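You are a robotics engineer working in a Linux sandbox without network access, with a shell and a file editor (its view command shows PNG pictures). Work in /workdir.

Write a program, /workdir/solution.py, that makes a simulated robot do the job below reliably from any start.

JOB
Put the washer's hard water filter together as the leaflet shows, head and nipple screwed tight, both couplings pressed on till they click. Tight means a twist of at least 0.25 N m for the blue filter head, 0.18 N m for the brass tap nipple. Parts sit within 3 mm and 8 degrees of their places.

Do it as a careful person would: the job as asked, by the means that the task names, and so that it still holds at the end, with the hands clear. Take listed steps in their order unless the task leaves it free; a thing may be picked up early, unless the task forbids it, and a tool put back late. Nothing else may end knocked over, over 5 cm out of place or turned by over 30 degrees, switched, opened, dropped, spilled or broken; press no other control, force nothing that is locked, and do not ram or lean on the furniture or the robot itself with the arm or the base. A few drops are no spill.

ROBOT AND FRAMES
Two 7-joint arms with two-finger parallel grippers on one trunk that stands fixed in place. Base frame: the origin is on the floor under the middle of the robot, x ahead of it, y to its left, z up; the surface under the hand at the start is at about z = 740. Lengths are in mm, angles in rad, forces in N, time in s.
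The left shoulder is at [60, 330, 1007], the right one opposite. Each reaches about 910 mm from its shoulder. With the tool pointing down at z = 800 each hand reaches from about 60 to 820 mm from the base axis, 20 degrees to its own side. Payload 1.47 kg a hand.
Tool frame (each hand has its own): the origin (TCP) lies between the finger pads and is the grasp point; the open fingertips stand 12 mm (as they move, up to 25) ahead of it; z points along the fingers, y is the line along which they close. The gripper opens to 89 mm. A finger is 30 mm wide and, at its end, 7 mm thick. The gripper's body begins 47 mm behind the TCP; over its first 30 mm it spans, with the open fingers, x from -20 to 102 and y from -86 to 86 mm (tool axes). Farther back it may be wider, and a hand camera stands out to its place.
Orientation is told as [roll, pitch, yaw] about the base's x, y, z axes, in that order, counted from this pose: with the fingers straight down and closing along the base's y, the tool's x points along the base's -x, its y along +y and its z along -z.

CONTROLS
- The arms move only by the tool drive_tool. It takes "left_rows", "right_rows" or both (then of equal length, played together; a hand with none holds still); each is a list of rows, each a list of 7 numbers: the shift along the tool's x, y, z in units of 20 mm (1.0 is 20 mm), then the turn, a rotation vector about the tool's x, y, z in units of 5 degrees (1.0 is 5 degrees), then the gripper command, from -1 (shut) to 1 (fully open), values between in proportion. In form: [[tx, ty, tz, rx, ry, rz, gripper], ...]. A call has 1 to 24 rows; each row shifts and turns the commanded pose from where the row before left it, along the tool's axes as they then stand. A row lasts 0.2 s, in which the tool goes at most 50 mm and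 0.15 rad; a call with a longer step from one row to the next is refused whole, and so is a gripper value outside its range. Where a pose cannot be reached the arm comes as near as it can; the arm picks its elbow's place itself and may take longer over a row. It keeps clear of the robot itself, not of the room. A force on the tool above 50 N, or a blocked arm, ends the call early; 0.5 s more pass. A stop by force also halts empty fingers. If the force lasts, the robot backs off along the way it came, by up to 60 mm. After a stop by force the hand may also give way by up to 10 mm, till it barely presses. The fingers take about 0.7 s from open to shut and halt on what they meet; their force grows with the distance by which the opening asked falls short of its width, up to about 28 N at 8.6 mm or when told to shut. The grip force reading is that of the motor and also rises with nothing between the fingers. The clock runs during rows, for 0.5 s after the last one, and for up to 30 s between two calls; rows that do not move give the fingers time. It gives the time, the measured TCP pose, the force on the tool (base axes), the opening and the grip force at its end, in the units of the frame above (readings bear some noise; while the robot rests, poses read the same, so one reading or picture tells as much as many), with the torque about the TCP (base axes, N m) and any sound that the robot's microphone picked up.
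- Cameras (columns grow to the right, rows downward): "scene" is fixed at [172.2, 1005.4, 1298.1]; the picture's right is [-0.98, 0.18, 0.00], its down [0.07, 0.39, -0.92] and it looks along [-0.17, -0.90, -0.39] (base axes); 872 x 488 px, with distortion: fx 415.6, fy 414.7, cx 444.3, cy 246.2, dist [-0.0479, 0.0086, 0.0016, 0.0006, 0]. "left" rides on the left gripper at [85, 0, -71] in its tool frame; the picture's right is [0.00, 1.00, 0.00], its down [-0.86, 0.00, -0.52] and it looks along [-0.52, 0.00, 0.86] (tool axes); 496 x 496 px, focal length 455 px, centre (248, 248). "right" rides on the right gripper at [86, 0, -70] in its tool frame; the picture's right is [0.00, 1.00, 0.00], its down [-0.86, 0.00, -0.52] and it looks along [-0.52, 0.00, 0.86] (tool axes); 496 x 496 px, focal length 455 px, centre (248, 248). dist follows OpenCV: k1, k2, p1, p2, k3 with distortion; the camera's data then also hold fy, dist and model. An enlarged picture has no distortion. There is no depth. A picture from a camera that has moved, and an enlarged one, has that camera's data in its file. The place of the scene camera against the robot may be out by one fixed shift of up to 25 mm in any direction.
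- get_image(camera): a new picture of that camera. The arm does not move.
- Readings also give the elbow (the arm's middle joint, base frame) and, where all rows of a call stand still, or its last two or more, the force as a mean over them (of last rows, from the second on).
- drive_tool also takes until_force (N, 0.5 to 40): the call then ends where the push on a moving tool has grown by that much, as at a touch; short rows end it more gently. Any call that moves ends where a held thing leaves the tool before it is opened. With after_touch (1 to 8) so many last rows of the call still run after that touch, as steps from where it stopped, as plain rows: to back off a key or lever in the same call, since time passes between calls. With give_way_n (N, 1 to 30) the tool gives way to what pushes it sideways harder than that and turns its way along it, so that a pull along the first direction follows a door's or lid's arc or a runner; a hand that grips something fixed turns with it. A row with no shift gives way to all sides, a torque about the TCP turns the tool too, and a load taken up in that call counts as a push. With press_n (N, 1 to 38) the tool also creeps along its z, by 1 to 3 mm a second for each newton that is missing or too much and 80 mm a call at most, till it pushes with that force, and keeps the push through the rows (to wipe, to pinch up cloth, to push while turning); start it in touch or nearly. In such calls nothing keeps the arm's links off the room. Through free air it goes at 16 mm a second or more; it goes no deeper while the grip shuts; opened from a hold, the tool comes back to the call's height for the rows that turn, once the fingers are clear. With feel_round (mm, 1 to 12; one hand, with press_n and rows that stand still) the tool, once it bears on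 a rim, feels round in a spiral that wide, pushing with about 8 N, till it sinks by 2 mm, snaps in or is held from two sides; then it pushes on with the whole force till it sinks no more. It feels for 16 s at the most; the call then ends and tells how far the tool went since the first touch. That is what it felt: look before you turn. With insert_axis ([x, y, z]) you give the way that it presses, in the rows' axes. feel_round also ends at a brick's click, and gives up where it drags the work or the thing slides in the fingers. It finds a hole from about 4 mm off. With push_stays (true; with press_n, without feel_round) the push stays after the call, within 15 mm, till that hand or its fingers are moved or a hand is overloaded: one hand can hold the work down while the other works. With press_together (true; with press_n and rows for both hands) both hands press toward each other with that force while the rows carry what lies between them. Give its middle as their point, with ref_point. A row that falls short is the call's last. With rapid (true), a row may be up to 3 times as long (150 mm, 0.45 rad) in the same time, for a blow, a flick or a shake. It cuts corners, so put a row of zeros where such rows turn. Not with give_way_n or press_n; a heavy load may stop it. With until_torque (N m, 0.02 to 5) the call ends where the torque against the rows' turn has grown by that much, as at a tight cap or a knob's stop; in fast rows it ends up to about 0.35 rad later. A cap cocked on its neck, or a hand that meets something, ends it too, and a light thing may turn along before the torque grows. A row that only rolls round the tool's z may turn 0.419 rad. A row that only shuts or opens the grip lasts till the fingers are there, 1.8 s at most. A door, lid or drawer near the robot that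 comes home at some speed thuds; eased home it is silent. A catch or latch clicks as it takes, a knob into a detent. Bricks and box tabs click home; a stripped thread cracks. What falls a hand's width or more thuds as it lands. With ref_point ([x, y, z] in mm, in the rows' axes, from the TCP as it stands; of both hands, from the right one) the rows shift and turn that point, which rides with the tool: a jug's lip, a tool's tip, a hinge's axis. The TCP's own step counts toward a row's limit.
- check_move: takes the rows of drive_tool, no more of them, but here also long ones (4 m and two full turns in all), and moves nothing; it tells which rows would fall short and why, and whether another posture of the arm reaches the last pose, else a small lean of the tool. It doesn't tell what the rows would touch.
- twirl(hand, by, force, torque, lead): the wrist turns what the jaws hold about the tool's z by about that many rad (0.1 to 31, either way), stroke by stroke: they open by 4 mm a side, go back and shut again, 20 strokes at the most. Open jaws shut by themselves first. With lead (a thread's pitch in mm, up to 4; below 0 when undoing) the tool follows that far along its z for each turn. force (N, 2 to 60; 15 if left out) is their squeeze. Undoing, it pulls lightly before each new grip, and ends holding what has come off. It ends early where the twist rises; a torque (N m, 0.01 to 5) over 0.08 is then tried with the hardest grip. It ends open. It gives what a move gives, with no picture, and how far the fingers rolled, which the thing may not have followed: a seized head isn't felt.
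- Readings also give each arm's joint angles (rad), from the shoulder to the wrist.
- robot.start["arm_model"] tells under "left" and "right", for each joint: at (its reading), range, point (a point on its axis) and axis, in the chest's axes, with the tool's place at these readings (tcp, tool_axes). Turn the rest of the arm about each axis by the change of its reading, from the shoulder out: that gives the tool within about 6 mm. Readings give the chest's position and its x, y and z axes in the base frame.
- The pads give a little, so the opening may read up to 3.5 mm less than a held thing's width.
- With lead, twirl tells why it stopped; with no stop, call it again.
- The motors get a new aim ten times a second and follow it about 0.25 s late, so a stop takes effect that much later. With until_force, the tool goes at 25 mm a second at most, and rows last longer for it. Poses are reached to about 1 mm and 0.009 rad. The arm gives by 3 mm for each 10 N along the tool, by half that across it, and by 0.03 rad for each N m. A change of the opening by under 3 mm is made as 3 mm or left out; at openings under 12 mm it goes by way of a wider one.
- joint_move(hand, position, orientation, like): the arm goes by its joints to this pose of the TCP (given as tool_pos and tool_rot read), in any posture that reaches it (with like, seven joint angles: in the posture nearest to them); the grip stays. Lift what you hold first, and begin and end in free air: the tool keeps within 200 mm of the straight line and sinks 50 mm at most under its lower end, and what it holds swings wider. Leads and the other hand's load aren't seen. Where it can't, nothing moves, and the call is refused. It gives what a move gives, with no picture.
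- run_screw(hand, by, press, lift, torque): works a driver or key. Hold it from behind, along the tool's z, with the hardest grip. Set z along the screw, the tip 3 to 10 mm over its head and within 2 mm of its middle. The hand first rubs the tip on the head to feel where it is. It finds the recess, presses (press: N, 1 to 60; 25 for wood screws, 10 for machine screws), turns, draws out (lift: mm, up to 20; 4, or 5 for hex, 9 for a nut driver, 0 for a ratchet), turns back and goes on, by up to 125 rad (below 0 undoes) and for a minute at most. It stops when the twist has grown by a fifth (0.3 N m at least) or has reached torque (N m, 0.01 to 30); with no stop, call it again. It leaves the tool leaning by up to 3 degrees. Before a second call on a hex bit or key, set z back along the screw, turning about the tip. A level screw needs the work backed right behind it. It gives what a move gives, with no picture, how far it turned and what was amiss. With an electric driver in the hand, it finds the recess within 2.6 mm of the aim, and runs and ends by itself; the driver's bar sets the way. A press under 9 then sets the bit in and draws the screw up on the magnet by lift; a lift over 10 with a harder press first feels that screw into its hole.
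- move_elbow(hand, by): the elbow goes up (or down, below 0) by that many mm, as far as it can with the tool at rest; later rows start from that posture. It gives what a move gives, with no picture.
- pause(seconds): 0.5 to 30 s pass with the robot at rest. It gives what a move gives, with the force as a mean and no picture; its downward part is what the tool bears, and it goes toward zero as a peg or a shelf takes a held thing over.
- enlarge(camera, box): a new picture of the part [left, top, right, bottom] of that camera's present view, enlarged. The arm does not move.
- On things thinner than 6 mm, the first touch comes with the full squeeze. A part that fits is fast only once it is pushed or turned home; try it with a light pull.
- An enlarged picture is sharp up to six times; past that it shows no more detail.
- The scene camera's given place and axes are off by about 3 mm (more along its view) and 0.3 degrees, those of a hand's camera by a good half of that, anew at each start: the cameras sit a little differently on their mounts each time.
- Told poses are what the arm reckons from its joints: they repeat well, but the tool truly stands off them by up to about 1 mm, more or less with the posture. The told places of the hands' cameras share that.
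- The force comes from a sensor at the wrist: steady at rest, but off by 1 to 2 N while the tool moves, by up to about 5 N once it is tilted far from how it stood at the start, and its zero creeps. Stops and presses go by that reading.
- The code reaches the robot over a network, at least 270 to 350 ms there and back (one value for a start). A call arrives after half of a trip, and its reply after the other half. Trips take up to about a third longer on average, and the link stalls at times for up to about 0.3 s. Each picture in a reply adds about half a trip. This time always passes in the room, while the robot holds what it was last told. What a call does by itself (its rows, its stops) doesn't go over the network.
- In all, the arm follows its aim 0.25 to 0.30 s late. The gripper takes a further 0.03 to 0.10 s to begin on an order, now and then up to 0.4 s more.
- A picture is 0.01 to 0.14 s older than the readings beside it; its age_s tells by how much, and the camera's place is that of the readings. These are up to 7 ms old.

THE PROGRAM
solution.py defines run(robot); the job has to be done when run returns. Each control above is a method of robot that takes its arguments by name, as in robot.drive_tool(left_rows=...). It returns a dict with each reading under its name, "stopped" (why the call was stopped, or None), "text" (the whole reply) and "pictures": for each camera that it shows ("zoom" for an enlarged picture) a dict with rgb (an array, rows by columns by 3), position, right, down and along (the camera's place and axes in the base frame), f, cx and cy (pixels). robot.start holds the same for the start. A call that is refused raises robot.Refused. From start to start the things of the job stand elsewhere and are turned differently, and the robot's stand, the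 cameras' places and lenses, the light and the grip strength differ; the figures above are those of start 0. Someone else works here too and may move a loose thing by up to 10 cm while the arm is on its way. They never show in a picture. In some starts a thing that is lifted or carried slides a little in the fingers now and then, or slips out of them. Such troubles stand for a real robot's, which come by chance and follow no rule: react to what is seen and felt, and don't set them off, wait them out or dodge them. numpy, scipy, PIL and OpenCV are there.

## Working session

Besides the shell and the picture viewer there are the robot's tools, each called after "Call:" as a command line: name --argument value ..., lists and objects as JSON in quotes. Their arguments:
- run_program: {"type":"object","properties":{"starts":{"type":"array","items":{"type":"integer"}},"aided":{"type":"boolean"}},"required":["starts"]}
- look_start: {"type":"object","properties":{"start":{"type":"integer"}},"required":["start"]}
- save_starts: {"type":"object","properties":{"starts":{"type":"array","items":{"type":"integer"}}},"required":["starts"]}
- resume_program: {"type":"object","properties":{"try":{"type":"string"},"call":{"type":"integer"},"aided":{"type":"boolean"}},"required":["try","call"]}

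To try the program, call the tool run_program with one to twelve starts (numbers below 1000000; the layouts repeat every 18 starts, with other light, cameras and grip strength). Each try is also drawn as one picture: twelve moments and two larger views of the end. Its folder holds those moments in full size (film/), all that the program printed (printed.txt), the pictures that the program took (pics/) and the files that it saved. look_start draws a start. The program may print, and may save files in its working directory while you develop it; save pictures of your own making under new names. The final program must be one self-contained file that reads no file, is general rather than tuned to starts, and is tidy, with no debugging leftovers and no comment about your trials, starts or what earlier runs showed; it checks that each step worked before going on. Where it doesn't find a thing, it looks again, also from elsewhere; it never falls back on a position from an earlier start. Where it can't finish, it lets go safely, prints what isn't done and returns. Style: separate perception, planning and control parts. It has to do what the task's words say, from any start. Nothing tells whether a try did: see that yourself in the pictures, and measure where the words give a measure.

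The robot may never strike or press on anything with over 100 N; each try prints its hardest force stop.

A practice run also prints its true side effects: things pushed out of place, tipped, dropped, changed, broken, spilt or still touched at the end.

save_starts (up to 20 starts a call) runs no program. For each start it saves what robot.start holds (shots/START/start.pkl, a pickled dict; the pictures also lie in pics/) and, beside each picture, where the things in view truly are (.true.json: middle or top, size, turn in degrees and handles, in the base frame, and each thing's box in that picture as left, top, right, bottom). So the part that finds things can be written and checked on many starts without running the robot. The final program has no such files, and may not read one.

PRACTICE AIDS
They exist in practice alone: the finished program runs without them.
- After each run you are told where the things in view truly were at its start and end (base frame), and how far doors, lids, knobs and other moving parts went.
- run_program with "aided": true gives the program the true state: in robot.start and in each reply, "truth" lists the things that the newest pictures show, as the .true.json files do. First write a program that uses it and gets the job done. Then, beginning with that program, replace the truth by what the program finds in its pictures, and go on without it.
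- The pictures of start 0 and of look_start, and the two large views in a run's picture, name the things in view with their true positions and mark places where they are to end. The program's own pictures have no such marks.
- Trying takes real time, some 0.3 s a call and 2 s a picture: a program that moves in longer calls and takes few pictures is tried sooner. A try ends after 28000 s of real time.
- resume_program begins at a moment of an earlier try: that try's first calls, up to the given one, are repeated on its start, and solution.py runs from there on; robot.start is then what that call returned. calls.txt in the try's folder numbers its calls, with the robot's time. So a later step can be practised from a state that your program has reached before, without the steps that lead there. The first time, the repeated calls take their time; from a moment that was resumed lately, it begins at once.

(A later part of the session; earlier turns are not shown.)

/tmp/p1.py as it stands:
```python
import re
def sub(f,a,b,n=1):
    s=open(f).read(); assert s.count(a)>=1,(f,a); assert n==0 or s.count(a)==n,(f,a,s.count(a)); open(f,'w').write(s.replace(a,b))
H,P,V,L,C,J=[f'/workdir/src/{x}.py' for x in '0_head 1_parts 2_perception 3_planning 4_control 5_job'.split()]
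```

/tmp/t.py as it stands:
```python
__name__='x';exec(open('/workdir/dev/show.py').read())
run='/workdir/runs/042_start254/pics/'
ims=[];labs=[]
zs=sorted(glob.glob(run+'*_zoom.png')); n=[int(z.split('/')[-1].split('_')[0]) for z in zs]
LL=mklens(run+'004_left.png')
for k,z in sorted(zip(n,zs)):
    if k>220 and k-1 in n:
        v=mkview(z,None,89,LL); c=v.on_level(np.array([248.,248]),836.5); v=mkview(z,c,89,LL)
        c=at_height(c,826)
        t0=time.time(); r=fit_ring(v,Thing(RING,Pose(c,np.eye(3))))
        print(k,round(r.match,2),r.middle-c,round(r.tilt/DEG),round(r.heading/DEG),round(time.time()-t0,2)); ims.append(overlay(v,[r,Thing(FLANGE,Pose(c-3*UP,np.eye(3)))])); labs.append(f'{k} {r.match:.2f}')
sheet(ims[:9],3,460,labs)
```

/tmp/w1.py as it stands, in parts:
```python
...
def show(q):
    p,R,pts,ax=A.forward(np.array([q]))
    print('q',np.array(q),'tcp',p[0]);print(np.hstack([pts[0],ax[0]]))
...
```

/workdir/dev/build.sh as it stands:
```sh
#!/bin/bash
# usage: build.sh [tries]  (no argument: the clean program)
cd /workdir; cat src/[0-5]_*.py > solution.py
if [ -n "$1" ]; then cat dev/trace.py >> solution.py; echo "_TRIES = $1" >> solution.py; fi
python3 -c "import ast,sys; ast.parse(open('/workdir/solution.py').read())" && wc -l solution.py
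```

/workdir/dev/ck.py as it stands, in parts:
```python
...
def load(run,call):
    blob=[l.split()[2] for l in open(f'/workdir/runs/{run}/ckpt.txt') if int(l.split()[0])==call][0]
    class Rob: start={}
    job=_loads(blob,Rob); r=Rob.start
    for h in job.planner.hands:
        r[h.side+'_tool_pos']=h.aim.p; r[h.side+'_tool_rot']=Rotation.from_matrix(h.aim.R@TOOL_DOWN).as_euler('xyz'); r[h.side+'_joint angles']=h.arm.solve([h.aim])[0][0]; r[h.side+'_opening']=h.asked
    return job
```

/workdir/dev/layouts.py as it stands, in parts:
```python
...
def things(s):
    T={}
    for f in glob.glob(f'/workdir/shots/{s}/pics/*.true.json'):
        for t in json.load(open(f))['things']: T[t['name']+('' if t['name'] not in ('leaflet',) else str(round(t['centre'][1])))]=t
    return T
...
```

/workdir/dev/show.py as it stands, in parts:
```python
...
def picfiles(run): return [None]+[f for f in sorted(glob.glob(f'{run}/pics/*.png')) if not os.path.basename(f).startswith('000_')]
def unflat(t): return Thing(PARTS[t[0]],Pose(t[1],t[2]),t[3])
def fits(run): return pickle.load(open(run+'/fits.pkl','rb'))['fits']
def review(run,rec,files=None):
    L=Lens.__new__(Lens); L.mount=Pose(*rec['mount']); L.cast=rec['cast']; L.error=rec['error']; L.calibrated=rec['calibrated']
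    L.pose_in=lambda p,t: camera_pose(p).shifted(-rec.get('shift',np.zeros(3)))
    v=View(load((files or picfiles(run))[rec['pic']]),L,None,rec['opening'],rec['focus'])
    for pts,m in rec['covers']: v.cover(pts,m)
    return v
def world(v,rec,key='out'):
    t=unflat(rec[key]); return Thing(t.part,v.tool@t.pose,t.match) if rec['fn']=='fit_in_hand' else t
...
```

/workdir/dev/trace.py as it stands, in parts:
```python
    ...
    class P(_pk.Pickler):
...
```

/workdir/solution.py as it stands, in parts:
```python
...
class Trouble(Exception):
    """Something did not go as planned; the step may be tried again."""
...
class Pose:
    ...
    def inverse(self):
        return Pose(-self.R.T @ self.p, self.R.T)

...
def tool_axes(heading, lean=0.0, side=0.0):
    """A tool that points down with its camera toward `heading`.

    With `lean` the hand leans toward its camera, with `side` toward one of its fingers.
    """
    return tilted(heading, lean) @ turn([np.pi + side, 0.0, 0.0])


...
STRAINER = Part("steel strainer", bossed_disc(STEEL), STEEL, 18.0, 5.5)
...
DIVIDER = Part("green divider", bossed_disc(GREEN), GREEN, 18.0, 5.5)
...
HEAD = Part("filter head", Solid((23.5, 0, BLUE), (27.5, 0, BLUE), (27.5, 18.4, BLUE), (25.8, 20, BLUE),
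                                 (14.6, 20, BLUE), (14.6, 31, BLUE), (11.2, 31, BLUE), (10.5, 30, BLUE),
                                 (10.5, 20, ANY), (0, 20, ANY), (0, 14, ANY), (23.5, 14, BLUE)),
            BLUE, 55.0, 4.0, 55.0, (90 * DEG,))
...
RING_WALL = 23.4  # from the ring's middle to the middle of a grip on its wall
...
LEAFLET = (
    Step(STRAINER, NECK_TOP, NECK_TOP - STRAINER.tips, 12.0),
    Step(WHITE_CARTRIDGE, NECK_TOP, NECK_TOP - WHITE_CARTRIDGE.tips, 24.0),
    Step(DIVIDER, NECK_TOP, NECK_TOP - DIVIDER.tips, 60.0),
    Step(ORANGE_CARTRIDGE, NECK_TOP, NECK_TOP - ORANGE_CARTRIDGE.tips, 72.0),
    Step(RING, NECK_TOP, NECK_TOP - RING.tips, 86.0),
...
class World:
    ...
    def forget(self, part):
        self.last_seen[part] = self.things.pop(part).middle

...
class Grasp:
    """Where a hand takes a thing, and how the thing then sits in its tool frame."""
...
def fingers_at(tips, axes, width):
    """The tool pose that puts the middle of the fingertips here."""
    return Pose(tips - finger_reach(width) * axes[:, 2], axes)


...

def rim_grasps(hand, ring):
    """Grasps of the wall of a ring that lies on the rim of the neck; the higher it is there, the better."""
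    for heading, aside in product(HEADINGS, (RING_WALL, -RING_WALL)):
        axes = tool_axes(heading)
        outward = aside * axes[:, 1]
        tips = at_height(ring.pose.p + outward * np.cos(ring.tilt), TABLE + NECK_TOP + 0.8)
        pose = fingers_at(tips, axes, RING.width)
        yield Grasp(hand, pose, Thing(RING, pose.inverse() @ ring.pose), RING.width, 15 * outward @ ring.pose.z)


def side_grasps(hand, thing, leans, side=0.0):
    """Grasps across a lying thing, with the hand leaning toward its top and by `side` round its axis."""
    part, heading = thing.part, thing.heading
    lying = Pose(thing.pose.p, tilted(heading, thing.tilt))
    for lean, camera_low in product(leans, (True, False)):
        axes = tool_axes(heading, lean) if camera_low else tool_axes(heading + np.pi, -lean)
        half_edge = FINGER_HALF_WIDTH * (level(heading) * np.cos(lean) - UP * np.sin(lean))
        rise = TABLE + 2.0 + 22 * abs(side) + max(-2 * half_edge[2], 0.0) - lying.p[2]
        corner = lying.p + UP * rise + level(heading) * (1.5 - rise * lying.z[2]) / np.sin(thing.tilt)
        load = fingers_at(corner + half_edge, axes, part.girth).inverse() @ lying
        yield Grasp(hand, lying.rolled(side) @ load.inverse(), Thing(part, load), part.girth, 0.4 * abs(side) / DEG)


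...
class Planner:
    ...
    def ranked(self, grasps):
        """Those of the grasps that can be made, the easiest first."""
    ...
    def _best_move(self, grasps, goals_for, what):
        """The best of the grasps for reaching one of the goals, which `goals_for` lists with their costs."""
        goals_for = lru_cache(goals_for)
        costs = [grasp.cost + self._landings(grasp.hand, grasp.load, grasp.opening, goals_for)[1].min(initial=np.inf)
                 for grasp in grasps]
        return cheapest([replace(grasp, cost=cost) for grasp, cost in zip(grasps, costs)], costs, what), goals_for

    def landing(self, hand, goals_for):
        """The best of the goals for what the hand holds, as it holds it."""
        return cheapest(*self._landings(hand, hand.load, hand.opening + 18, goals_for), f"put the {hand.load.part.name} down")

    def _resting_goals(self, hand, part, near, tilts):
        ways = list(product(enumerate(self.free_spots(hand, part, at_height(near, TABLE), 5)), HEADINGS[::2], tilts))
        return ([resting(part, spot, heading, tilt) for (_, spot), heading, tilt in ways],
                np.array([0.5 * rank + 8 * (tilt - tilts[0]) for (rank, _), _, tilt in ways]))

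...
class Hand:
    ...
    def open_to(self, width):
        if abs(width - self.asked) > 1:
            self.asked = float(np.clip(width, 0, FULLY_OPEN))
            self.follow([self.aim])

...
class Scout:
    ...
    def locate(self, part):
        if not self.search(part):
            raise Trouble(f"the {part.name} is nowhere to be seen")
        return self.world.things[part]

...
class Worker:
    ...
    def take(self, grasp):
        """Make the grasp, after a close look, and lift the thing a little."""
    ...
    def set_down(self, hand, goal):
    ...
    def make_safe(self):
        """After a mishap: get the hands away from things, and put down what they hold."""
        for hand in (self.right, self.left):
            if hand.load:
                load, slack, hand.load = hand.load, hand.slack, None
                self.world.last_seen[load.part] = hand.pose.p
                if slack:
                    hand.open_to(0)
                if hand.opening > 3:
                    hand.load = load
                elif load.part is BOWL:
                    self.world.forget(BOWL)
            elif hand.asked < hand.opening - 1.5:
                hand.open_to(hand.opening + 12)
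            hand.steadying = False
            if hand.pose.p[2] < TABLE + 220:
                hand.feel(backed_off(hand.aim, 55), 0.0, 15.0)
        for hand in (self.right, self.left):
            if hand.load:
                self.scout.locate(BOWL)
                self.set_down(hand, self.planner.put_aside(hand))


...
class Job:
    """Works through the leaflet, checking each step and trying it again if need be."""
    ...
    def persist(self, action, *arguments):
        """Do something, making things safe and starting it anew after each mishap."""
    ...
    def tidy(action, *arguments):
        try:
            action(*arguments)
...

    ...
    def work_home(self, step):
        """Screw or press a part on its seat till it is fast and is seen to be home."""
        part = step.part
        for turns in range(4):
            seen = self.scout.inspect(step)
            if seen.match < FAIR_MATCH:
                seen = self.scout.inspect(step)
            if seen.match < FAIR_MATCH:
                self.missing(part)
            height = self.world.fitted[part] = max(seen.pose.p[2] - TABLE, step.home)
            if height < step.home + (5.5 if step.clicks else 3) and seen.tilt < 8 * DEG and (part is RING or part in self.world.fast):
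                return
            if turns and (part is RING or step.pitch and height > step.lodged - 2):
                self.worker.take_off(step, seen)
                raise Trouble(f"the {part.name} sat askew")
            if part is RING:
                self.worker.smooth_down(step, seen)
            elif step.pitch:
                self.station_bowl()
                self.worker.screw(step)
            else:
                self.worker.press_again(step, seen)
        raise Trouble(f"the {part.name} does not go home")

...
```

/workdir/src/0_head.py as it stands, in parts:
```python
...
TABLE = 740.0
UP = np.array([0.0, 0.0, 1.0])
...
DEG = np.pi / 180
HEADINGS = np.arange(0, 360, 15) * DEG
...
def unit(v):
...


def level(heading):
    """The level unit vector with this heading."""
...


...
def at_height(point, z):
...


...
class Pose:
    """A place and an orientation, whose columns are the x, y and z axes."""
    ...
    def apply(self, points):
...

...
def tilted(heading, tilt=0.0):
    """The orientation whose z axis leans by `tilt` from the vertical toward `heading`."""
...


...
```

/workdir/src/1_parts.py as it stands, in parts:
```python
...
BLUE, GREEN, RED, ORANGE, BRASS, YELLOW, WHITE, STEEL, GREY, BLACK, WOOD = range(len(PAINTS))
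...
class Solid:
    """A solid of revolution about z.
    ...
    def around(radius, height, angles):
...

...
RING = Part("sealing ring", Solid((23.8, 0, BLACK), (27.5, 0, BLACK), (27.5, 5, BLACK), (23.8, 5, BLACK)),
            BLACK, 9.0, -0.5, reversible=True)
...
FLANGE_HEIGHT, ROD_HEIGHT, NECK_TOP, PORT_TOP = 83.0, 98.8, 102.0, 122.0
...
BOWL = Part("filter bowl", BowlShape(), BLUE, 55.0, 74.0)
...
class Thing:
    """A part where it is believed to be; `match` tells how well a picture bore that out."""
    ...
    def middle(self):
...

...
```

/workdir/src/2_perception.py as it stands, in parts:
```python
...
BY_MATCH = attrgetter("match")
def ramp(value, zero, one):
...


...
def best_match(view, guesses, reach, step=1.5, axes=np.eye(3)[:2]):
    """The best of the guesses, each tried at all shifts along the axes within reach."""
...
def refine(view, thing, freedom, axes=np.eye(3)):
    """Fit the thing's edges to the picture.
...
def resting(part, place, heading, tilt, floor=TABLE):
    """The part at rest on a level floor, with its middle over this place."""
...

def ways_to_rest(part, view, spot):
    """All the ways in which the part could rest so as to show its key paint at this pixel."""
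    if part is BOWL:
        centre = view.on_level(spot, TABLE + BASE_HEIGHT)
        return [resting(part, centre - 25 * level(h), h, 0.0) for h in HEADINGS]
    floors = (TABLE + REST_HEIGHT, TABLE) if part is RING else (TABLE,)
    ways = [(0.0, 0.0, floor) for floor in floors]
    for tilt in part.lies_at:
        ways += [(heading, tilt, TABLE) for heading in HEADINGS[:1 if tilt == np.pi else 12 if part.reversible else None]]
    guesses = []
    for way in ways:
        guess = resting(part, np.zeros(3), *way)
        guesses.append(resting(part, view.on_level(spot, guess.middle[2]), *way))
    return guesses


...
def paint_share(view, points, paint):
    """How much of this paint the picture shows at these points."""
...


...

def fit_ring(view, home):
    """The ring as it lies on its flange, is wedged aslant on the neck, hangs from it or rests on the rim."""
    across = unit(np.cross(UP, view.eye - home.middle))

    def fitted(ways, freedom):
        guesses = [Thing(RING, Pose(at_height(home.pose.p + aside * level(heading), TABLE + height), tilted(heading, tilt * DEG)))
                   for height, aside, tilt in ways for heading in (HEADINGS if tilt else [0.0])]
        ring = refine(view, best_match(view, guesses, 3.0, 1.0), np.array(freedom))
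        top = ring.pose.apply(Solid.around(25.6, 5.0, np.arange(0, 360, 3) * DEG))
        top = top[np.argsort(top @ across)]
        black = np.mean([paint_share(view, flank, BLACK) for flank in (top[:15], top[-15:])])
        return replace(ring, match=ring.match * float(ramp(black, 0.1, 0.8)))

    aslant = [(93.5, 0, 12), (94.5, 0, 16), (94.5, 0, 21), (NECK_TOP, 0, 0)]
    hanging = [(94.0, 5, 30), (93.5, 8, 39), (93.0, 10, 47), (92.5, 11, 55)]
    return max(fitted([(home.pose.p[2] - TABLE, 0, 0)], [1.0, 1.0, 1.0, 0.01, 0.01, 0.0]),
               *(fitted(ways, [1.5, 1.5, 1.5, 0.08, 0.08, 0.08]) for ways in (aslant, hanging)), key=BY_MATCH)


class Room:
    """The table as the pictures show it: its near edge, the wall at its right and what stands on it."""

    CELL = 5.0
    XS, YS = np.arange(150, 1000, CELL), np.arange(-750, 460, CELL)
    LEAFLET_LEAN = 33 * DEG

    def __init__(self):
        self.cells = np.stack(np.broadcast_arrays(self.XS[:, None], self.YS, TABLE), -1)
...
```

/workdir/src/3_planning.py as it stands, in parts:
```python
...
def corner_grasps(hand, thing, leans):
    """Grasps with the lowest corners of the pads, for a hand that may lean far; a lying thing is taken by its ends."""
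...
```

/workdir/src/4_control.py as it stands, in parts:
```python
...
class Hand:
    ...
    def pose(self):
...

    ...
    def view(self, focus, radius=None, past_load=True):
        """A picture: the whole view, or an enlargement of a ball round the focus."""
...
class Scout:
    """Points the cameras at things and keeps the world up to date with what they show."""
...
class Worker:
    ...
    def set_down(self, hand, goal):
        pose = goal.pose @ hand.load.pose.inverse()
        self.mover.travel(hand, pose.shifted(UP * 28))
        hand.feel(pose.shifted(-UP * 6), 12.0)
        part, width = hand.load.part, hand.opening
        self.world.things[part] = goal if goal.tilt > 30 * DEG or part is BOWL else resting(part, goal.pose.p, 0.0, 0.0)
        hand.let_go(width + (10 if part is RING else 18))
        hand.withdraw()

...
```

```bash
cd /workdir; exec 2>&1; python3 - <<'E'
exec(open('/tmp/p1.py').read())
s=open(V).read()
a=s.index('def fit_ring'); b=s.index('class Room')
s=s[:a]+'''def fit_ring(view, home):
    """The ring as it lies on its flange, is wedged aslant on the neck, hangs from it or rests on the rim."""
    across = unit(np.cross(UP, view.eye - home.middle))

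    def by_flanks(ring):
        top = ring.pose.apply(Solid.around(25.6, 5.0, np.arange(0, 360, 3) * DEG))
        top = top[np.argsort(top @ across)]
        black = np.mean([paint_share(view, flank, BLACK) for flank in (top[:15], top[-15:])])
        return replace(ring, match=ring.match * float(ramp(black, 0.1, 0.8)))

    def fitted(ways, freedom):
        guesses = [Thing(RING, Pose(at_height(home.pose.p + aside * level(heading), TABLE + height), tilted(heading, tilt * DEG)))
                   for height, aside, tilt in ways for heading in (HEADINGS if tilt else [0.0])]
        guesses = sorted((by_flanks(best_match(view, [guess], 3.0, 1.0)) for guess in guesses), key=BY_MATCH)
        return [by_flanks(refine(view, guess, np.array(freedom))) for guess in guesses[-4:]]

    askew = [(NECK_TOP, 0, 0), (93.5, 0, 12), (94.5, 0, 16), (94.5, 0, 21), (94, 5, 30), (93.5, 8, 39), (93, 10, 47), (92.5, 11, 55)]
    return max(fitted([(home.pose.p[2] - TABLE, 0, 0)], [1.0, 1.0, 1.0, 0.01, 0.01, 0.0])
               + fitted(askew, [1.5, 1.5, 1.5, 0.08, 0.08, 0.08]), key=BY_MATCH)


'''+s[b:]
open(V,'w').write(s)
E
python3 /tmp/t.py; cat > /tmp/t2.py <<'E'
__name__='x';exec(open('/workdir/dev/show.py').read())
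bad=n=0
for run in sorted(glob.glob('/workdir/runs/0[34]*')):
    if not os.path.exists(run+'/fits.pkl'): continue
    F=picfiles(run)
    for r in fits(run):
        if r['fn']=='fit_ring' and r['truth']:
            try: v=review(run,r,F)
            except Exception as e: continue
            o=fit_ring(v,unflat(r['thing'])); old=unflat(r['out']); t=r['truth']; n+=1
            tt=min(t['tilt'],180-t['tilt'])
            if tt>3 or o.tilt>4*DEG or o.match<.45 or abs(o.middle[2]-t['centre'][2])>2: print(run[-12:],r['pic'],f"true t{tt:.0f} z{t['centre'][2]:.0f} old {old.match:.2f} t{old.tilt/DEG:.0f} z{old.middle[2]:.0f} new {o.match:.2f} t{o.tilt/DEG:.0f} z{o.middle[2]:.0f}")
print(n)
E
python3 /tmp/t2.py
```

```text
225 0.64 [10.69  1.73  9.33] 42 16 0.5
309 0.39 [16.82 -5.55  7.07] 56 -15 0.33
348 0.5 [11.91 -2.7   8.09] 49 1 0.3
387 0.44 [ 9.22  0.63 10.65] 33 31 0.29
469 0.54 [14.16  0.2   7.2 ] 58 4 0.29
506 0.75 [11.07  3.06  7.58] 60 2 0.29
542 0.53 [14.29  0.53  7.36] 57 4 0.28
628 0.49 [13.22 -4.85  8.23] 55 -16 0.29
664 0.6 [12.16 -1.99  9.26] 46 -1 0.28
701 0.52 [10.7  -1.17 10.45] 31 17 0.29
782 0.55 [12.59  0.75  8.08] 55 2 0.28
033_start103 2 true t15 z837 old 0.76 t15 z838 new 0.77 t14 z837
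034_start103 13 true t86 z802 old 0.00 t13 z835 new 0.07 t27 z836
035_start203 57 true t13 z836 old 0.58 t12 z836 new 0.58 t12 z836
035_start210 57 true t16 z837 old 0.58 t15 z836 new 0.58 t15 z836
035_start210 60 true t17 z837 old 0.78 t18 z838 new 0.78 t18 z838
039_start215 61 true t23 z838 old 0.65 t23 z837 new 0.65 t23 z837
039_start215 64 true t21 z838 old 0.63 t21 z837 new 0.63 t21 z837
039_start216 54 true t13 z836 old 0.73 t13 z837 new 0.73 t13 z837
040_start230 58 true t0 z828 old 0.45 t0 z828 new 0.45 t0 z828
040_start233 55 true t13 z837 old 0.58 t12 z836 new 0.58 t12 z836
041_start236 54 true t15 z837 old 0.79 t15 z836 new 0.79 t15 z836
041_start236 57 true t14 z837 old 0.75 t14 z837 new 0.75 t14 z837
041_start236 59 true t13 z837 old 0.77 t14 z836 new 0.78 t14 z836
041_start240 60 true t14 z837 old 0.53 t13 z836 new 0.53 t13 z836
63
```

```bash
cd /workdir; cut -c1-260 /tmp/mk.py; echo ----; cut -c1-200 /tmp/expA.py | head -40; ls shots | tr '\n' ' '
```

```text
import pickle,base64,zlib,sys,numpy as np
st=pickle.load(open('/workdir/shots/3/start.pkl','rb'))
for p in st['pictures'].values(): p['rgb']=np.zeros((496,1,1),np.uint8)
F=pickle.load(open('/workdir/runs/017_start3/fits.pkl','rb'))['fits']
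r=[f for f in F if f['pic']==32][0]; l=[f for f in F if f['pic']==59][0]
print(f'''
def _MAKE(robot):
    st=_pk.loads(_b64.b64decode({base64.b64encode(pickle.dumps(st))!r}))
    class R: start=st
    job=Job(R); link=job.planner.hands[0].link; link.robot=robot; link.reading=robot.start
    for h,c,e in zip(job.planner.hands,{[l['cast'].tolist(),r['cast'].tolist()]},{[l['error'].tolist(),r['error'].tolist()]}):
        h.lens.cast=np.array(c); h.lens.error=np.array(e); h.lens.calibrated=True; h.aim=h.pose; h.asked=h.opening
    return job
''')
----
def _EXP(job):
    h=job.planner.hands[1]; W=job.world; h.asked=26.0
    W.things[BOWL]=resting(BOWL,np.array([358.5,20.4,740]),75*DEG,0)
    h.load=Thing(WHITE_CARTRIDGE,Pose(np.array([0,0,22+finger_reach(37)]),turn([np.pi,0,0])))
    home=h.aim
    for ox,oy in [(0,0),(1,0),(2,0),(-1,0),(-2,0),(-3,0),(-0.5,1),(-0.5,2),(-0.5,-1),(-0.5,-2),(3,0)]:
        job.scout.sight_landmark(h); job.scout.sight_load(h)
        c=W.things[BOWL].pose.p
        goal=Pose(at_height(c,740+102)-home.R@h.load.pose.p+home.R[:,:2]@[ox,oy],home.R)
        h.trim(goal.shifted(5*UP)); out=[]
        for f in (3.5,8,14):
            t=h.feel(Pose(at_height(h.aim.p,goal.p[2]-12),home.R),99,f)
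            l=(h.pose@h.load.pose).p
            out.append(f"{f}: off {np.round((l-c)@home.R[:,:2],1)} z {l[2]-740:.1f} F {h._read('wrist_force')}")
            if not t: break
        print((ox,oy),'bowl',c[:2],'load',h.load.pose.p,' | '.join(out))
        h.slide(Pose(at_height(h.aim.p,home.p[2]),home.R))
0 1 10 11 12 13 14 15 16 17 2 3 4 5 6 7 8 9 
```

Call:
save_starts --starts '[254,255,256]'

```text
shots/254: start.pkl, pics/000_scene.true.json, pics/000_right.true.json, pics/000_left.true.json
shots/255: start.pkl, pics/000_scene.true.json, pics/000_right.true.json, pics/000_left.true.json
shots/256: start.pkl, pics/000_scene.true.json, pics/000_right.true.json, pics/000_left.true.json
```

```bash
cd /workdir; cat > dev/mk.py <<'E'
"""mk.py start done [tries] [exp.py]: build a program that resumes an untraced try after a fresh survey"""
import pickle,base64,sys,os,numpy as np
st=pickle.load(open(f'/workdir/shots/{sys.argv[1]}/start.pkl','rb'))
for p in st['pictures'].values(): p['rgb']=np.zeros((496,1,1),np.uint8)
os.system(f'/workdir/dev/build.sh {sys.argv[3] if len(sys.argv)>3 else 12}')
open('/workdir/solution.py','a').write(f'''
def _MAKE(robot):
    st=_pk.loads(_b64.b64decode({base64.b64encode(pickle.dumps(st))!r}))
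    class R: start=st
    job=Job(R); link=job.planner.hands[0].link; link.robot=robot; link.reading=robot.start
    for h in job.planner.hands: h.aim=h.pose; h.asked=min(h.opening,89)
    job.done=list(LEAFLET[:{sys.argv[2]}]); job.world.fitted={{s.part:s.home for s in job.done}}
    job.world.fast={{s.part for s in job.done if s.pitch or s.clicks}}
    sv=job.scout.survey
    def survey():
        sv()
        for s in job.done: job.world.things.pop(s.part,None)
    job.scout.survey=survey
    return job
'''+(open(sys.argv[4]).read() if len(sys.argv)>4 else ''))
E
cat > /tmp/p43.py <<'E'
exec(open('/tmp/p1.py').read())
s=open(L).read()
a=s.index('def rim_grasps'); b=s.index('def side_grasps')
s=s[:a]+'''def rim_grasps(hand, ring):
    """Grasps of the wall of a ring that lies on the rim of the neck; the higher it is there, the better."""
    for heading, aside in product(HEADINGS, (RING_WALL, -RING_WALL)):
        axes = tool_axes(heading)
        outward = aside * axes[:, 1]
        tips = at_height(ring.middle + outward * np.cos(ring.tilt), TABLE + NECK_TOP + 0.8)
        pose = fingers_at(tips, axes, RING.width)
        yield Grasp(hand, pose, Thing(RING, pose.inverse() @ ring.pose), RING.width, 15 * outward @ ring.pose.z)


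'''+s[b:]
open(L,'w').write(s)
sub(J,"if turns and (part is RING or step.pitch and height > step.lodged - 2):","if seen.tilt > 27 * DEG or turns and (part is RING or step.pitch and height > step.lodged - 2):")
sub(C,'''            elif hand.asked < hand.opening - 1.5:
                hand.open_to(hand.opening + 12)
            hand.steadying = False
            if hand.pose.p[2] < TABLE + 220:
''','''            elif hand.pose.p[2] < TABLE + 220:
                hand.open_to(hand.opening + 12)
            hand.steadying = False
            if hand.pose.p[2] < TABLE + 220:
''')
E
python3 /tmp/p43.py; cat > /tmp/stop5.py <<'E'
LEAFLET_ALL=LEAFLET
_fit=Job.fit
def _f(self,step):
    if step is LEAFLET[_STOP]: self.TRIES=0; raise Trouble("stop")
    return _fit(self,step)
Job.fit=_f
E
(cat /tmp/stop5.py; echo "_STOP=5") > /tmp/x.py; python3 dev/mk.py 254 4 6 /tmp/x.py
```

```text
2389 solution.py
```

Call:
resume_program --try "042_start254" --call 156 --aided true

```text
start 254: the program ran to its end; ended at 320 s after 27 calls; force stops 0; side effects: none; picture: runs/044_start254/film.png
truly, at the start (base frame, mm): clear filter bowl middle [487.0, -245.0, 791.0], turned -97.0 degrees; steel strainer middle [621.0, -30.0, 746.0], turned 12.0 degrees; white pleated cartridge middle [395.0, 6.0, 758.0], turned 134.0 degrees; green divider middle [518.0, 36.0, 746.0], turned 99.0 degrees; orange descaler cartridge middle [634.0, 185.0, 753.0], turned 106.0 degrees; black sealing ring middle [610.0, 77.0, 755.0], turned -82.0 degrees; red screen washer middle [549.0, -69.0, 747.0], turned -42.0 degrees; blue filter head middle [678.0, -250.0, 755.0], turned -15.0 degrees; brass tap nipple middle [679.0, -73.0, 754.0], turned 85.0 degrees; yellow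 hose coupling middle [501.0, -346.0, 752.0], turned 24.0 degrees; grey hose coupling middle [394.0, -89.0, 752.0], turned 152.0 degrees; wooden ring rest middle [610.0, 77.0, 746.0], turned -82.0 degrees; white guide roller middle [640.0, 420.0, 748.0], turned -90.0 degrees
truly, at the end (base frame, mm): clear filter bowl middle [445.0, 140.0, 791.0], turned 72.0 degrees; steel strainer middle [439.0, 120.0, 758.0], turned 18.0 degrees; white pleated cartridge middle [439.0, 120.0, 782.0], turned 130.0 degrees; green divider middle [439.0, 121.0, 806.0], turned 103.0 degrees; orange descaler cartridge middle [440.0, 121.0, 825.0], turned 102.0 degrees; black sealing ring middle [450.0, 124.0, 838.0], turned -87.0 degrees; red screen washer middle [549.0, -69.0, 747.0], turned -42.0 degrees; blue filter head middle [678.0, -250.0, 755.0], turned -15.0 degrees; brass tap nipple middle [679.0, -73.0, 754.0], turned 85.0 degrees; yellow hose coupling middle [501.0, -346.0, 752.0], turned 24.0 degrees; grey hose coupling middle [394.0, -89.0, 752.0], turned 152.0 degrees
Traceback (most recent call last):
  File "solution.py", line 2383, in run
    job.run()
    ~~~~~~~^^
  File "solution.py", line 2243, in run
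    self.persist(self.fit, step)
    ~~~~~~~~~~~~^^^^^^^^^^^^^^^^
  File "solution.py", line 2127, in persist
    return action(*arguments)
  File "solution.py", line 2408, in _f
    return _fit(self,step)
  File "solution.py", line 2358, in g
    if _S.get("job"): open("ckpt.txt", "a").write(f"{_S['n']} {name} {_dumps(_S['job'])}\n")
                                                                      ~~~~~~^^^^^^^^^^^
  File "solution.py", line 2349, in _dumps
    f = _io.BytesIO(); P(f).dump(job); return _b64.b64encode(_zl.compress(f.getvalue())).decode()
                       ~~~~~~~~~^^^^^
AttributeError: Can't get local object '_MAKE.<locals>.survey'
```

```bash
cd /workdir; python3 - <<'E'
exec(open('/tmp/p1.py').read())
sub('/workdir/dev/mk.py','''    sv=job.scout.survey
    def survey():
        sv()
        for s in job.done: job.world.things.pop(s.part,None)
    job.scout.survey=survey
''','''    sv=Scout.survey
    def survey(self):
        sv(self)
        for s in job.done: job.world.things.pop(s.part,None)
    Scout.survey=survey
''')
E
python3 dev/mk.py 254 4 6 /tmp/x.py; cat dev/lg.sh
```

```text
2389 solution.py
#!/bin/bash
# lg.sh run from to
awk -v a=$2 -v b=$3 '$1>=a && $1<=b' /workdir/runs/$1/log.txt | sed -E 's/ T \[[^]]*\]//; s/stopped in row ([0-9]+) \([a-z]+ hand\): the (force|torque)[^|]*/STOP\1 /; s/^ *([0-9]+) +[0-9.]+ +/\1 /; s/ moved \[[^]]*\]//; s/  +/ /g' | cut -c1-${W:-170}
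```

Call:
resume_program --try "042_start254" --call 156 --aided true

```text
start 254: the program ran to its end; ended at 531 s after 124 calls; force stops 0; side effects: none; picture: runs/045_start254/film.png
truly, at the start (base frame, mm): clear filter bowl middle [487.0, -245.0, 791.0], turned -97.0 degrees; steel strainer middle [621.0, -30.0, 746.0], turned 12.0 degrees; white pleated cartridge middle [395.0, 6.0, 758.0], turned 134.0 degrees; green divider middle [518.0, 36.0, 746.0], turned 99.0 degrees; orange descaler cartridge middle [634.0, 185.0, 753.0], turned 106.0 degrees; black sealing ring middle [610.0, 77.0, 755.0], turned -82.0 degrees; red screen washer middle [549.0, -69.0, 747.0], turned -42.0 degrees; blue filter head middle [678.0, -250.0, 755.0], turned -15.0 degrees; brass tap nipple middle [679.0, -73.0, 754.0], turned 85.0 degrees; yellow hose coupling middle [501.0, -346.0, 752.0], turned 24.0 degrees; grey hose coupling middle [394.0, -89.0, 752.0], turned 152.0 degrees; wooden ring rest middle [610.0, 77.0, 746.0], turned -82.0 degrees; white guide roller middle [640.0, 420.0, 748.0], turned -90.0 degrees
truly, at the end (base frame, mm): clear filter bowl middle [447.0, 139.0, 791.0], turned 73.0 degrees; steel strainer middle [441.0, 119.0, 758.0], turned 19.0 degrees; white pleated cartridge middle [441.0, 119.0, 782.0], turned 131.0 degrees; green divider middle [441.0, 120.0, 806.0], turned 103.0 degrees; orange descaler cartridge middle [441.0, 120.0, 825.0], turned 102.0 degrees; black sealing ring middle [441.0, 120.0, 828.0], turned -170.0 degrees; red screen washer middle [549.0, -69.0, 747.0], turned -42.0 degrees; blue filter head middle [678.0, -250.0, 755.0], turned -15.0 degrees; brass tap nipple middle [679.0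, -73.0, 754.0], turned 85.0 degrees; yellow hose coupling middle [501.0, -346.0, 752.0], turned 24.0 degrees; grey hose coupling middle [394.0, -89.0, 752.0], turned 152.0 degrees
Trying again: the sealing ring sat askew.
Trying again: stop.
Giving up: too many tries.
Not fitted: filter head, screen washer, tap nipple, yellow coupling, grey coupling.
```

```bash
cd /workdir; dev/lg.sh 045_start254 62 110
```

```text
62 L joint [435.0, 119.8, 942.3] h105 l0 dq0.08 F [0.3, -0.2, -0.2] o 21.2 
63 R pause [280.4, -365.4, 1079.8] h80 l0 F [0.3, -0.4, 0.2] o 88.4 
64 L rows1 g21 [434.5, 119.6, 927.4] h105 l0 F [0.2, -0.1, -0.2] o 21.2 
65 L rows10 g21 f5 [433.9, 119.9, 867.9] h105 l0 F [0.3, -0.1, -0.2] o 21.2 
66 L rows1 g5 [433.9, 119.9, 868.1] h105 l0 F [0.2, -0.1, -0.3] o 8.0 
67 L rows3 g5 [435.1, 119.9, 874.5] h105 l0 F [0.3, 0.0, -0.2] o 8.0 
68 R pause [280.4, -365.4, 1079.8] h80 l0 F [0.4, -0.5, 0.2] o 88.4 
69 L rows5 g5 [434.7, 120.3, 916.4] h105 l0 F [0.2, 0.1, -0.5] o 8.0 
70 fit_in_hand p34 sealing ring m0.47 at [451.1 124.3 884. ] tilt 44.0 h15 err [ 0.1 0.3 -2. ] true tilt 44
70 SET_DOWN left sealing ring@[580. 180. 760.9] t44 h-60
71 L joint [571.9, 194.5, 820.8] h30 l0 dq0.01 F [0.0, -0.3, -0.4] o 8.0 
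72 L rows13 g5 f3.5 [571.1, 194.4, 790.8] h30 l0 F [0.2, 0.0, 0.1] o 8.0 stopped in row 12 
73 L rows1 g18 [571.1, 194.4, 790.8] h30 l0 F [0.2, -0.1, -0.2] o 18.0 
74 L rows7 g18 [571.8, 194.5, 866.6] h30 l0 F [0.2, -0.1, -0.6] o 18.0 
74 TROUBLE Trouble the sealing ring sat askew
74 MAKE_SAFE
75 L rows1 g30 [571.9, 194.3, 865.0] h30 l0 F [0.4, -0.2, -0.3] o 29.9 
76 L rows6 g30 f15 [571.7, 194.9, 920.7] h30 l0 F [0.3, -0.3, -0.3] o 29.9 
76 FIT sealing ring
76 STATION_BOWL
77 L joint [260.0, 530.2, 1079.8] h-50 l0 dq0.05 F [0.3, -0.1, -0.1] o 29.9 
78 R joint [436.4, 121.5, 967.3] h-165 l0 dq0.04 F [-0.2, -1.1, 0.1] o 88.4 
79 recheck p35 filter bowl m0.76 at [439.6 122.1 791. ] tilt 0.0 h72 err [-0.2 1.1 0. ] true tilt 0 yaw 72.0
80 fit_landmark p36 rod m0.86 at [439.5 121.4 840.3] tilt 0.0 h72 err [-0.4 0.5 0. ] true tilt 0 yaw 72.0
81 R joint [437.0, 121.3, 892.8] h-165 l0 dq0.06 F [0.2, -0.9, 0.2] o 88.4 
82 fit_landmark p37 rod m0.88 at [439.4 120.9 840.3] tilt 0.0 h72 err [-0.4 -0.1 0. ] true tilt 0 yaw 72.0
83 R joint [436.3, 120.7, 893.1] h15 l0 dq0.00 F [0.4, -0.7, 0.2] o 88.4 
84 fit_landmark p38 rod m0.86 at [440.5 121.4 840.3] tilt 0.0 h72 err [0.7 0.4 0. ] true tilt 0 yaw 72.0
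85 R joint [436.8, 120.8, 968.0] h15 l0 dq0.01 F [0.2, -0.5, -0.2] o 88.4 
86 fit_landmark p39 rod m0.85 at [440.8 121.5 840.3] tilt 0.0 h72 err [1. 0.5 0. ] true tilt 0 yaw 72.0
86 CALIBRATED 0.19 [0.3 0.4 0.2] [-0.7 -1.5 -1.1]
86 TAKE left sealing ring cost 2.9
87 L rows1 g10 [260.0, 530.2, 1079.9] h-50 l0 F [0.1, -0.1, -0.3] o 10.0 
88 R joint [279.5, -364.9, 1079.3] h80 l0 dq0.04 F [0.3, -0.6, 0.2] o 88.4 
89 L joint [609.8, 127.1, 838.2] h120 l25 dq0.04 F [0.4, 0.0, -0.4] o 10.0 
90 recheck p40 sealing ring m0.87 at [573.2 188.5 742.5] tilt 0.0 h-0 err [-0.8 0.5 0.5] true tilt 0
90 TROUBLE Replan 
90 FIT sealing ring
90 MAKE_ROOM sealing ring
90 STATION_BOWL
91 L rows1 g89 [610.1, 127.6, 838.6] h120 l25 F [0.2, -0.1, -0.3] o 88.7 
92 L joint [440.5, 121.5, 967.8] h15 l0 dq0.03 F [0.4, -0.1, -0.5] o 88.7 
93 recheck p41 filter bowl m0.71 at [440.8 120.5 791. ] tilt 0.0 h72 err [ 1. -0.5 0. ] true tilt 0 yaw 72.0
94 fit_landmark p42 rod m0.85 at [440.7 120.5 840.3] tilt 0.0 h72 err [ 0.9 -0.5 0. ] true tilt 0 yaw 72.0
95 L joint [440.7, 121.4, 893.1] h15 l0 dq0.03 F [0.6, -0.1, -0.3] o 88.7 
96 fit_landmark p43 rod m0.83 at [440.3 120.4 840.3] tilt 0.0 h72 err [ 0.5 -0.6 0. ] true tilt 0 yaw 72.0
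97 L joint [440.5, 121.1, 892.8] h-165 l0 dq0.03 F [0.1, -0.2, -0.4] o 88.7 
98 fit_landmark p44 rod m0.86 at [437.7 120.6 840.3] tilt 0.0 h72 err [-2.1 -0.4 0. ] true tilt 0 yaw 72.0
99 L joint [440.8, 121.3, 967.3] h-165 l0 dq0.03 F [0.3, -0.2, -0.6] o 88.7 
100 fit_landmark p45 rod m0.86 at [437.5 120.6 840.3] tilt 0.0 h72 err [-2.3 -0.4 0. ] true tilt 0 yaw 72.0
100 CALIBRATED 0.06 [-0.3 0.9 1.5] [-1.5 -0.6 -0.2]
100 TAKE left sealing ring cost 0.8
101 L rows1 g19 [440.9, 121.3, 967.5] h-165 l0 F [0.2, -0.1, -0.4] o 18.9 
102 L joint [596.1, 182.5, 839.7] h-105 l0 dq0.02 F [0.2, 0.0, -0.3] o 18.9 
103 recheck p46 sealing ring m0.89 at [573.3 187.8 742.5] tilt 0.0 h-0 err [-0.7 -0.2 0.5] true tilt 0
104 L rows1 g19 [595.8, 182.1, 824.8] h-105 l0 F [0.3, -0.4, -0.5] o 18.9 
105 L rows10 g19 f5 [596.1, 182.0, 765.0] h-105 l0 F [0.2, -0.6, 1.4] o 18.9 
106 L rows1 g5 [596.1, 182.0, 764.8] h-105 l0 F [-0.4, -0.1, 2.3] o 8.8 
107 L rows3 g5 [595.8, 181.7, 791.9] h-105 l0 F [0.1, 0.0, -0.6] o 8.8 
107 SEAT left sealing ring
108 L joint [595.4, 181.5, 834.8] h-105 l0 dq0.04 F [0.4, 0.0, -0.5] o 8.8 
109 L joint [460.3, 113.4, 928.5] h-108 l0 dq0.14 F [0.4, -0.2, -0.6] o 8.8 
110 fit_landmark p47 rod m0.76 at [439. 120.8 840.3] tilt 0.0 h72 err [-0.9 -0.2 0. ] true tilt 0 yaw 72.0
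```

```bash
cd /workdir; python3 - <<'E'
exec(open('/tmp/p1.py').read())
sub(C,'''        self.world.things[part] = goal if goal.tilt > 30 * DEG or part is BOWL else resting(part, goal.pose.p, 0.0, 0.0)
''','''        self.world.things[part] = come_to_rest(goal)
''')
sub(V,'''def ways_to_rest(''','''def come_to_rest(thing):
    """A thing that is let go on the table stays as it is, or rocks over its rim on to its foot."""
    part = thing.part
    if part is BOWL or any(abs(thing.tilt - tilt) < 10 * DEG for tilt in part.lies_at):
        return thing
    return resting(part, thing.pose.p - part.shape.radius * (1 - np.cos(thing.tilt)) * level(thing.heading), 0.0, 0.0)


def ways_to_rest(''')
E
grep -n "get_image" runs/042_start255/calls.txt | head -9; sed -n 118,134p runs/042_start255/calls.txt;  (cat /tmp/stop5.py; echo "_STOP=3") > /tmp/x.py; python3 dev/mk.py 255 2 6 /tmp/x.py; tail -22 runs/042_start256/calls.txt
```

```text
3:3 7.8 s get_image
14:14 26.2 s get_image
22:22 37.4 s get_image
25:25 42.2 s get_image
37:37 72.2 s get_image
93:93 174.7 s get_image
130:130 239.5 s get_image
302:302 561.7 s get_image
118 220.6 s joint_move
119 220.9 s enlarge
120 222.2 s drive_tool
121 226.1 s drive_tool
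122 227.4 s drive_tool
123 228.9 s drive_tool
124 230.2 s joint_move
125 231.6 s joint_move
126 232.9 s drive_tool
127 236.0 s drive_tool
128 237.7 s drive_tool
129 239.2 s joint_move
130 239.5 s get_image
131 240.3 s enlarge
132 243.0 s drive_tool
133 247.5 s joint_move
134 247.8 s enlarge
2397 solution.py
199 424.0 s drive_tool
200 426.4 s joint_move
201 426.7 s enlarge
202 427.4 s enlarge
203 429.4 s drive_tool
204 434.7 s joint_move
205 437.5 s joint_move
206 437.8 s enlarge
207 439.1 s drive_tool
208 442.9 s drive_tool
209 444.2 s drive_tool
210 447.2 s drive_tool
211 449.4 s joint_move
212 450.7 s drive_tool
213 451.0 s enlarge
214 454.2 s drive_tool
215 455.8 s drive_tool
216 457.8 s joint_move
217 462.3 s joint_move
218 462.6 s get_image
219 463.3 s enlarge
220 472.6 s joint_move
```

Call:
resume_program --try "042_start255" --call 128 --aided true

```text
start 255: the program ran to its end; ended at 411 s after 96 calls; force stops 0; side effects: none; picture: runs/046_start255/film.png
truly, at the start (base frame, mm): clear filter bowl middle [427.0, -189.0, 791.0], turned 178.0 degrees; steel strainer middle [597.0, -159.0, 746.0], turned -6.0 degrees; white pleated cartridge middle [421.0, 139.0, 758.0], turned 92.0 degrees; green divider middle [458.0, 62.0, 746.0], turned -132.0 degrees; orange descaler cartridge middle [541.0, 236.0, 753.0], turned -10.0 degrees; black sealing ring middle [571.0, 31.0, 755.0], turned -74.0 degrees; red screen washer middle [475.0, -271.0, 747.0], turned -19.0 degrees; blue filter head middle [404.0, -81.0, 755.0], turned -97.0 degrees; brass tap nipple middle [616.0, -211.0, 754.0], turned 177.0 degrees; yellow hose coupling middle [438.0, -383.0, 752.0], turned 170.0 degrees; grey hose coupling middle [586.0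, -359.0, 752.0], turned -152.0 degrees; wooden ring rest middle [571.0, 31.0, 746.0], turned -74.0 degrees; leaflet middle [825.0, -19.0, 873.0], turned -70.0 degrees; white guide roller middle [590.0, 420.0, 748.0], turned -90.0 degrees
truly, at the end (base frame, mm): clear filter bowl middle [407.0, 179.0, 791.0], turned 73.0 degrees; steel strainer middle [402.0, 159.0, 758.0], turned 5.0 degrees; white pleated cartridge middle [402.0, 160.0, 782.0], turned 89.0 degrees; green divider middle [401.0, 160.0, 806.0], turned 71.0 degrees; orange descaler cartridge middle [541.0, 236.0, 753.0], turned -10.0 degrees; black sealing ring middle [571.0, 31.0, 755.0], turned -74.0 degrees; red screen washer middle [475.0, -271.0, 747.0], turned -19.0 degrees; blue filter head middle [404.0, -81.0, 755.0], turned -97.0 degrees; brass tap nipple middle [616.0, -211.0, 754.0], turned 177.0 degrees; yellow hose coupling middle [438.0, -383.0, 752.0], turned 170.0 degrees; grey hose coupling middle [586.0, -359.0, 752.0], turned -152.0 degrees
Trying again: stop.
Giving up: too many tries.
Not fitted: orange cartridge, sealing ring, filter head, screen washer, tap nipple, yellow coupling, grey coupling.
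```

```bash
cd /workdir; r=$(ls runs | tail -1); grep -n "green\|TROUBLE" runs/$r/log.txt | cut -c1-200 | head -30
```

```text
4:   4  242.8   identify p2 green divider m0.87 at [429.5  46.5 746. ] tilt 180.0 h-0 moved [-0.1 -0.5 -0. ] err [-2.5 -0.5 -0. ] true tilt 180
26:  28  284.0 FIT green divider
52:  49  322.4 TAKE right green divider cost 11.9
55:  52  331.5   recheck p27 green divider m0.90 at [432.9  45.8 746. ] tilt 180.0 h-0 moved [ 3.4 -0.6 -0. ] err [ 0.9 -1.2 -0. ] true tilt 180
60:  57  340.1   fit_in_hand p28 green divider m0.81 at [432.3  45.5 774.7] tilt 179.6 h-45 moved [-0.1  0.1  0. ] err [ 0.3 -1.5 -0.3] true tilt 179
61:  57  340.1 SET_DOWN right green divider@[ 520.  -100.   759.9] t74 h-60
78:  72  368.3 TAKE left green divider cost 0.4
81:  75  374.7   recheck p34 green divider m0.85 at [507.2 -83.4 746. ] tilt 0.0 h-0 moved [-3.  -0.3 -0. ] err [ 0.2 -0.4 -0. ] true tilt 0
86:  79  383.2 SEAT left green divider
89:  82  385.5   fit_in_hand p36 green divider m0.53 at [398.6 158.7 909.8] tilt 0.2 h-2 moved [-0.5  0.   0. ] err [-1.4 -0.3 -0.2] true tilt 0
100:  93  402.4   paint p38 green 0.63
101:  93  402.4 PEER green divider (True, False) ([401.0, 160.0, 806.0], 0)
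```

```bash
cd /workdir; dev/lg.sh 046_start255 49 64; cat > /tmp/expF.py <<'E'
def _EXP(job):
    _S["job"]=job
    job.persist(job.scout.survey); P=job.planner
    def capsize(part,tilt):
        thing=job.scout.locate(part)
        if not thing.upright: return
        grasps=P.ranked([g for hand in P.hands for g in corner_grasps(hand,thing,np.array([45,60,64])*DEG)])
        kinds={(g.hand,round(g.pose.R[2,0],2)):g for g in reversed(grasps)}
        g,gf=P._best_move(list(kinds.values()),lambda hand:P._resting_goals(hand,part,thing.middle,np.array([-tilt])*DEG),"capsize")
        job.worker.take(g); job.worker.set_down(g.hand,P.landing(g.hand,gf)); job.world.forget(part)
    for part,tilt in ((STRAINER,102),(DIVIDER,102),(HEAD,102)):
        try: capsize(part,tilt)
        except Trouble as t: print("capsize",part.name,t); job.tidy(job.worker.make_safe)
    Scout.survey=lambda s:None
    job.run()
E
cat /tmp/stop5.py >> /tmp/expF.py; echo "_STOP=6" >> /tmp/expF.py; dev/build.sh 8; cat /tmp/expF.py >> solution.py
```

```text
49 fit_landmark p26 rod m0.62 at [400.9 159. 840.3] tilt 0.0 h75 err [-0.2 -0.9 0. ] true tilt 0 yaw 73.0
49 CALIBRATED 0.13 [ 0. 0.9 -0.9] [ 0.2 -0.9 -0.6]
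49 TAKE right green divider cost 11.9
50 R rows1 g56 [400.1, 159.8, 968.0] h-75 l0 F [0.1, -0.2, 0.3] o 56.0 
51 R joint [486.3, -10.7, 801.4] h135 l64 dq0.05 F [-0.2, 2.3, -0.2] o 56.0 
52 recheck p27 green divider m0.90 at [432.9 45.8 746. ] tilt 180.0 h-0 err [ 0.9 -1.2 -0. ] true tilt 180
53 R rows1 g56 [480.2, -1.8, 794.6] h134 l64 F [-0.1, 1.8, -0.3] o 56.0 
54 R rows10 g56 f5 [442.5, 36.9, 767.7] h134 l64 F [-0.2, 2.3, -0.2] o 56.0 
55 R rows1 g27 [442.6, 36.8, 767.8] h134 l64 F [-0.2, 2.3, -0.3] o 37.2 
56 R rows3 g27 [442.1, 36.6, 796.4] h134 l64 F [-0.3, 1.8, -0.6] o 37.2 
57 fit_in_hand p28 green divider m0.81 at [432.3 45.5 774.7] tilt 179.6 h-45 err [ 0.3 -1.5 -0.3] true tilt 179
57 SET_DOWN right green divider@[ 520. -100. 759.9] t74 h-60
58 R joint [450.2, -0.2, 1060.3] h134 l0 dq0.02 F [-0.4, -0.4, 0.2] o 37.2 
59 R joint [507.5, -78.6, 794.7] h120 l42 dq0.01 F [-0.4, -1.8, 0.3] o 37.2 
60 R rows13 g27 f3.5 [507.9, -78.3, 767.8] h120 l42 F [-0.1, -1.6, 0.5] o 37.2 stopped in row 9 (
61 R rows1 g55 [507.9, -78.4, 767.8] h120 l42 F [-0.2, -1.9, 0.3] o 55.2 
62 R rows7 g55 [482.1, -34.9, 824.0] h120 l42 F [-0.3, -1.6, 0.2] o 55.2 
63 R joint [279.3, -365.5, 1080.2] h80 l0 dq0.03 F [0.1, 0.0, 0.1] o 55.2 
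64 L joint [401.0, 158.7, 967.6] h30 l0 dq0.03 F [-0.1, -0.1, -0.1] o 88.8 
2397 solution.py
```

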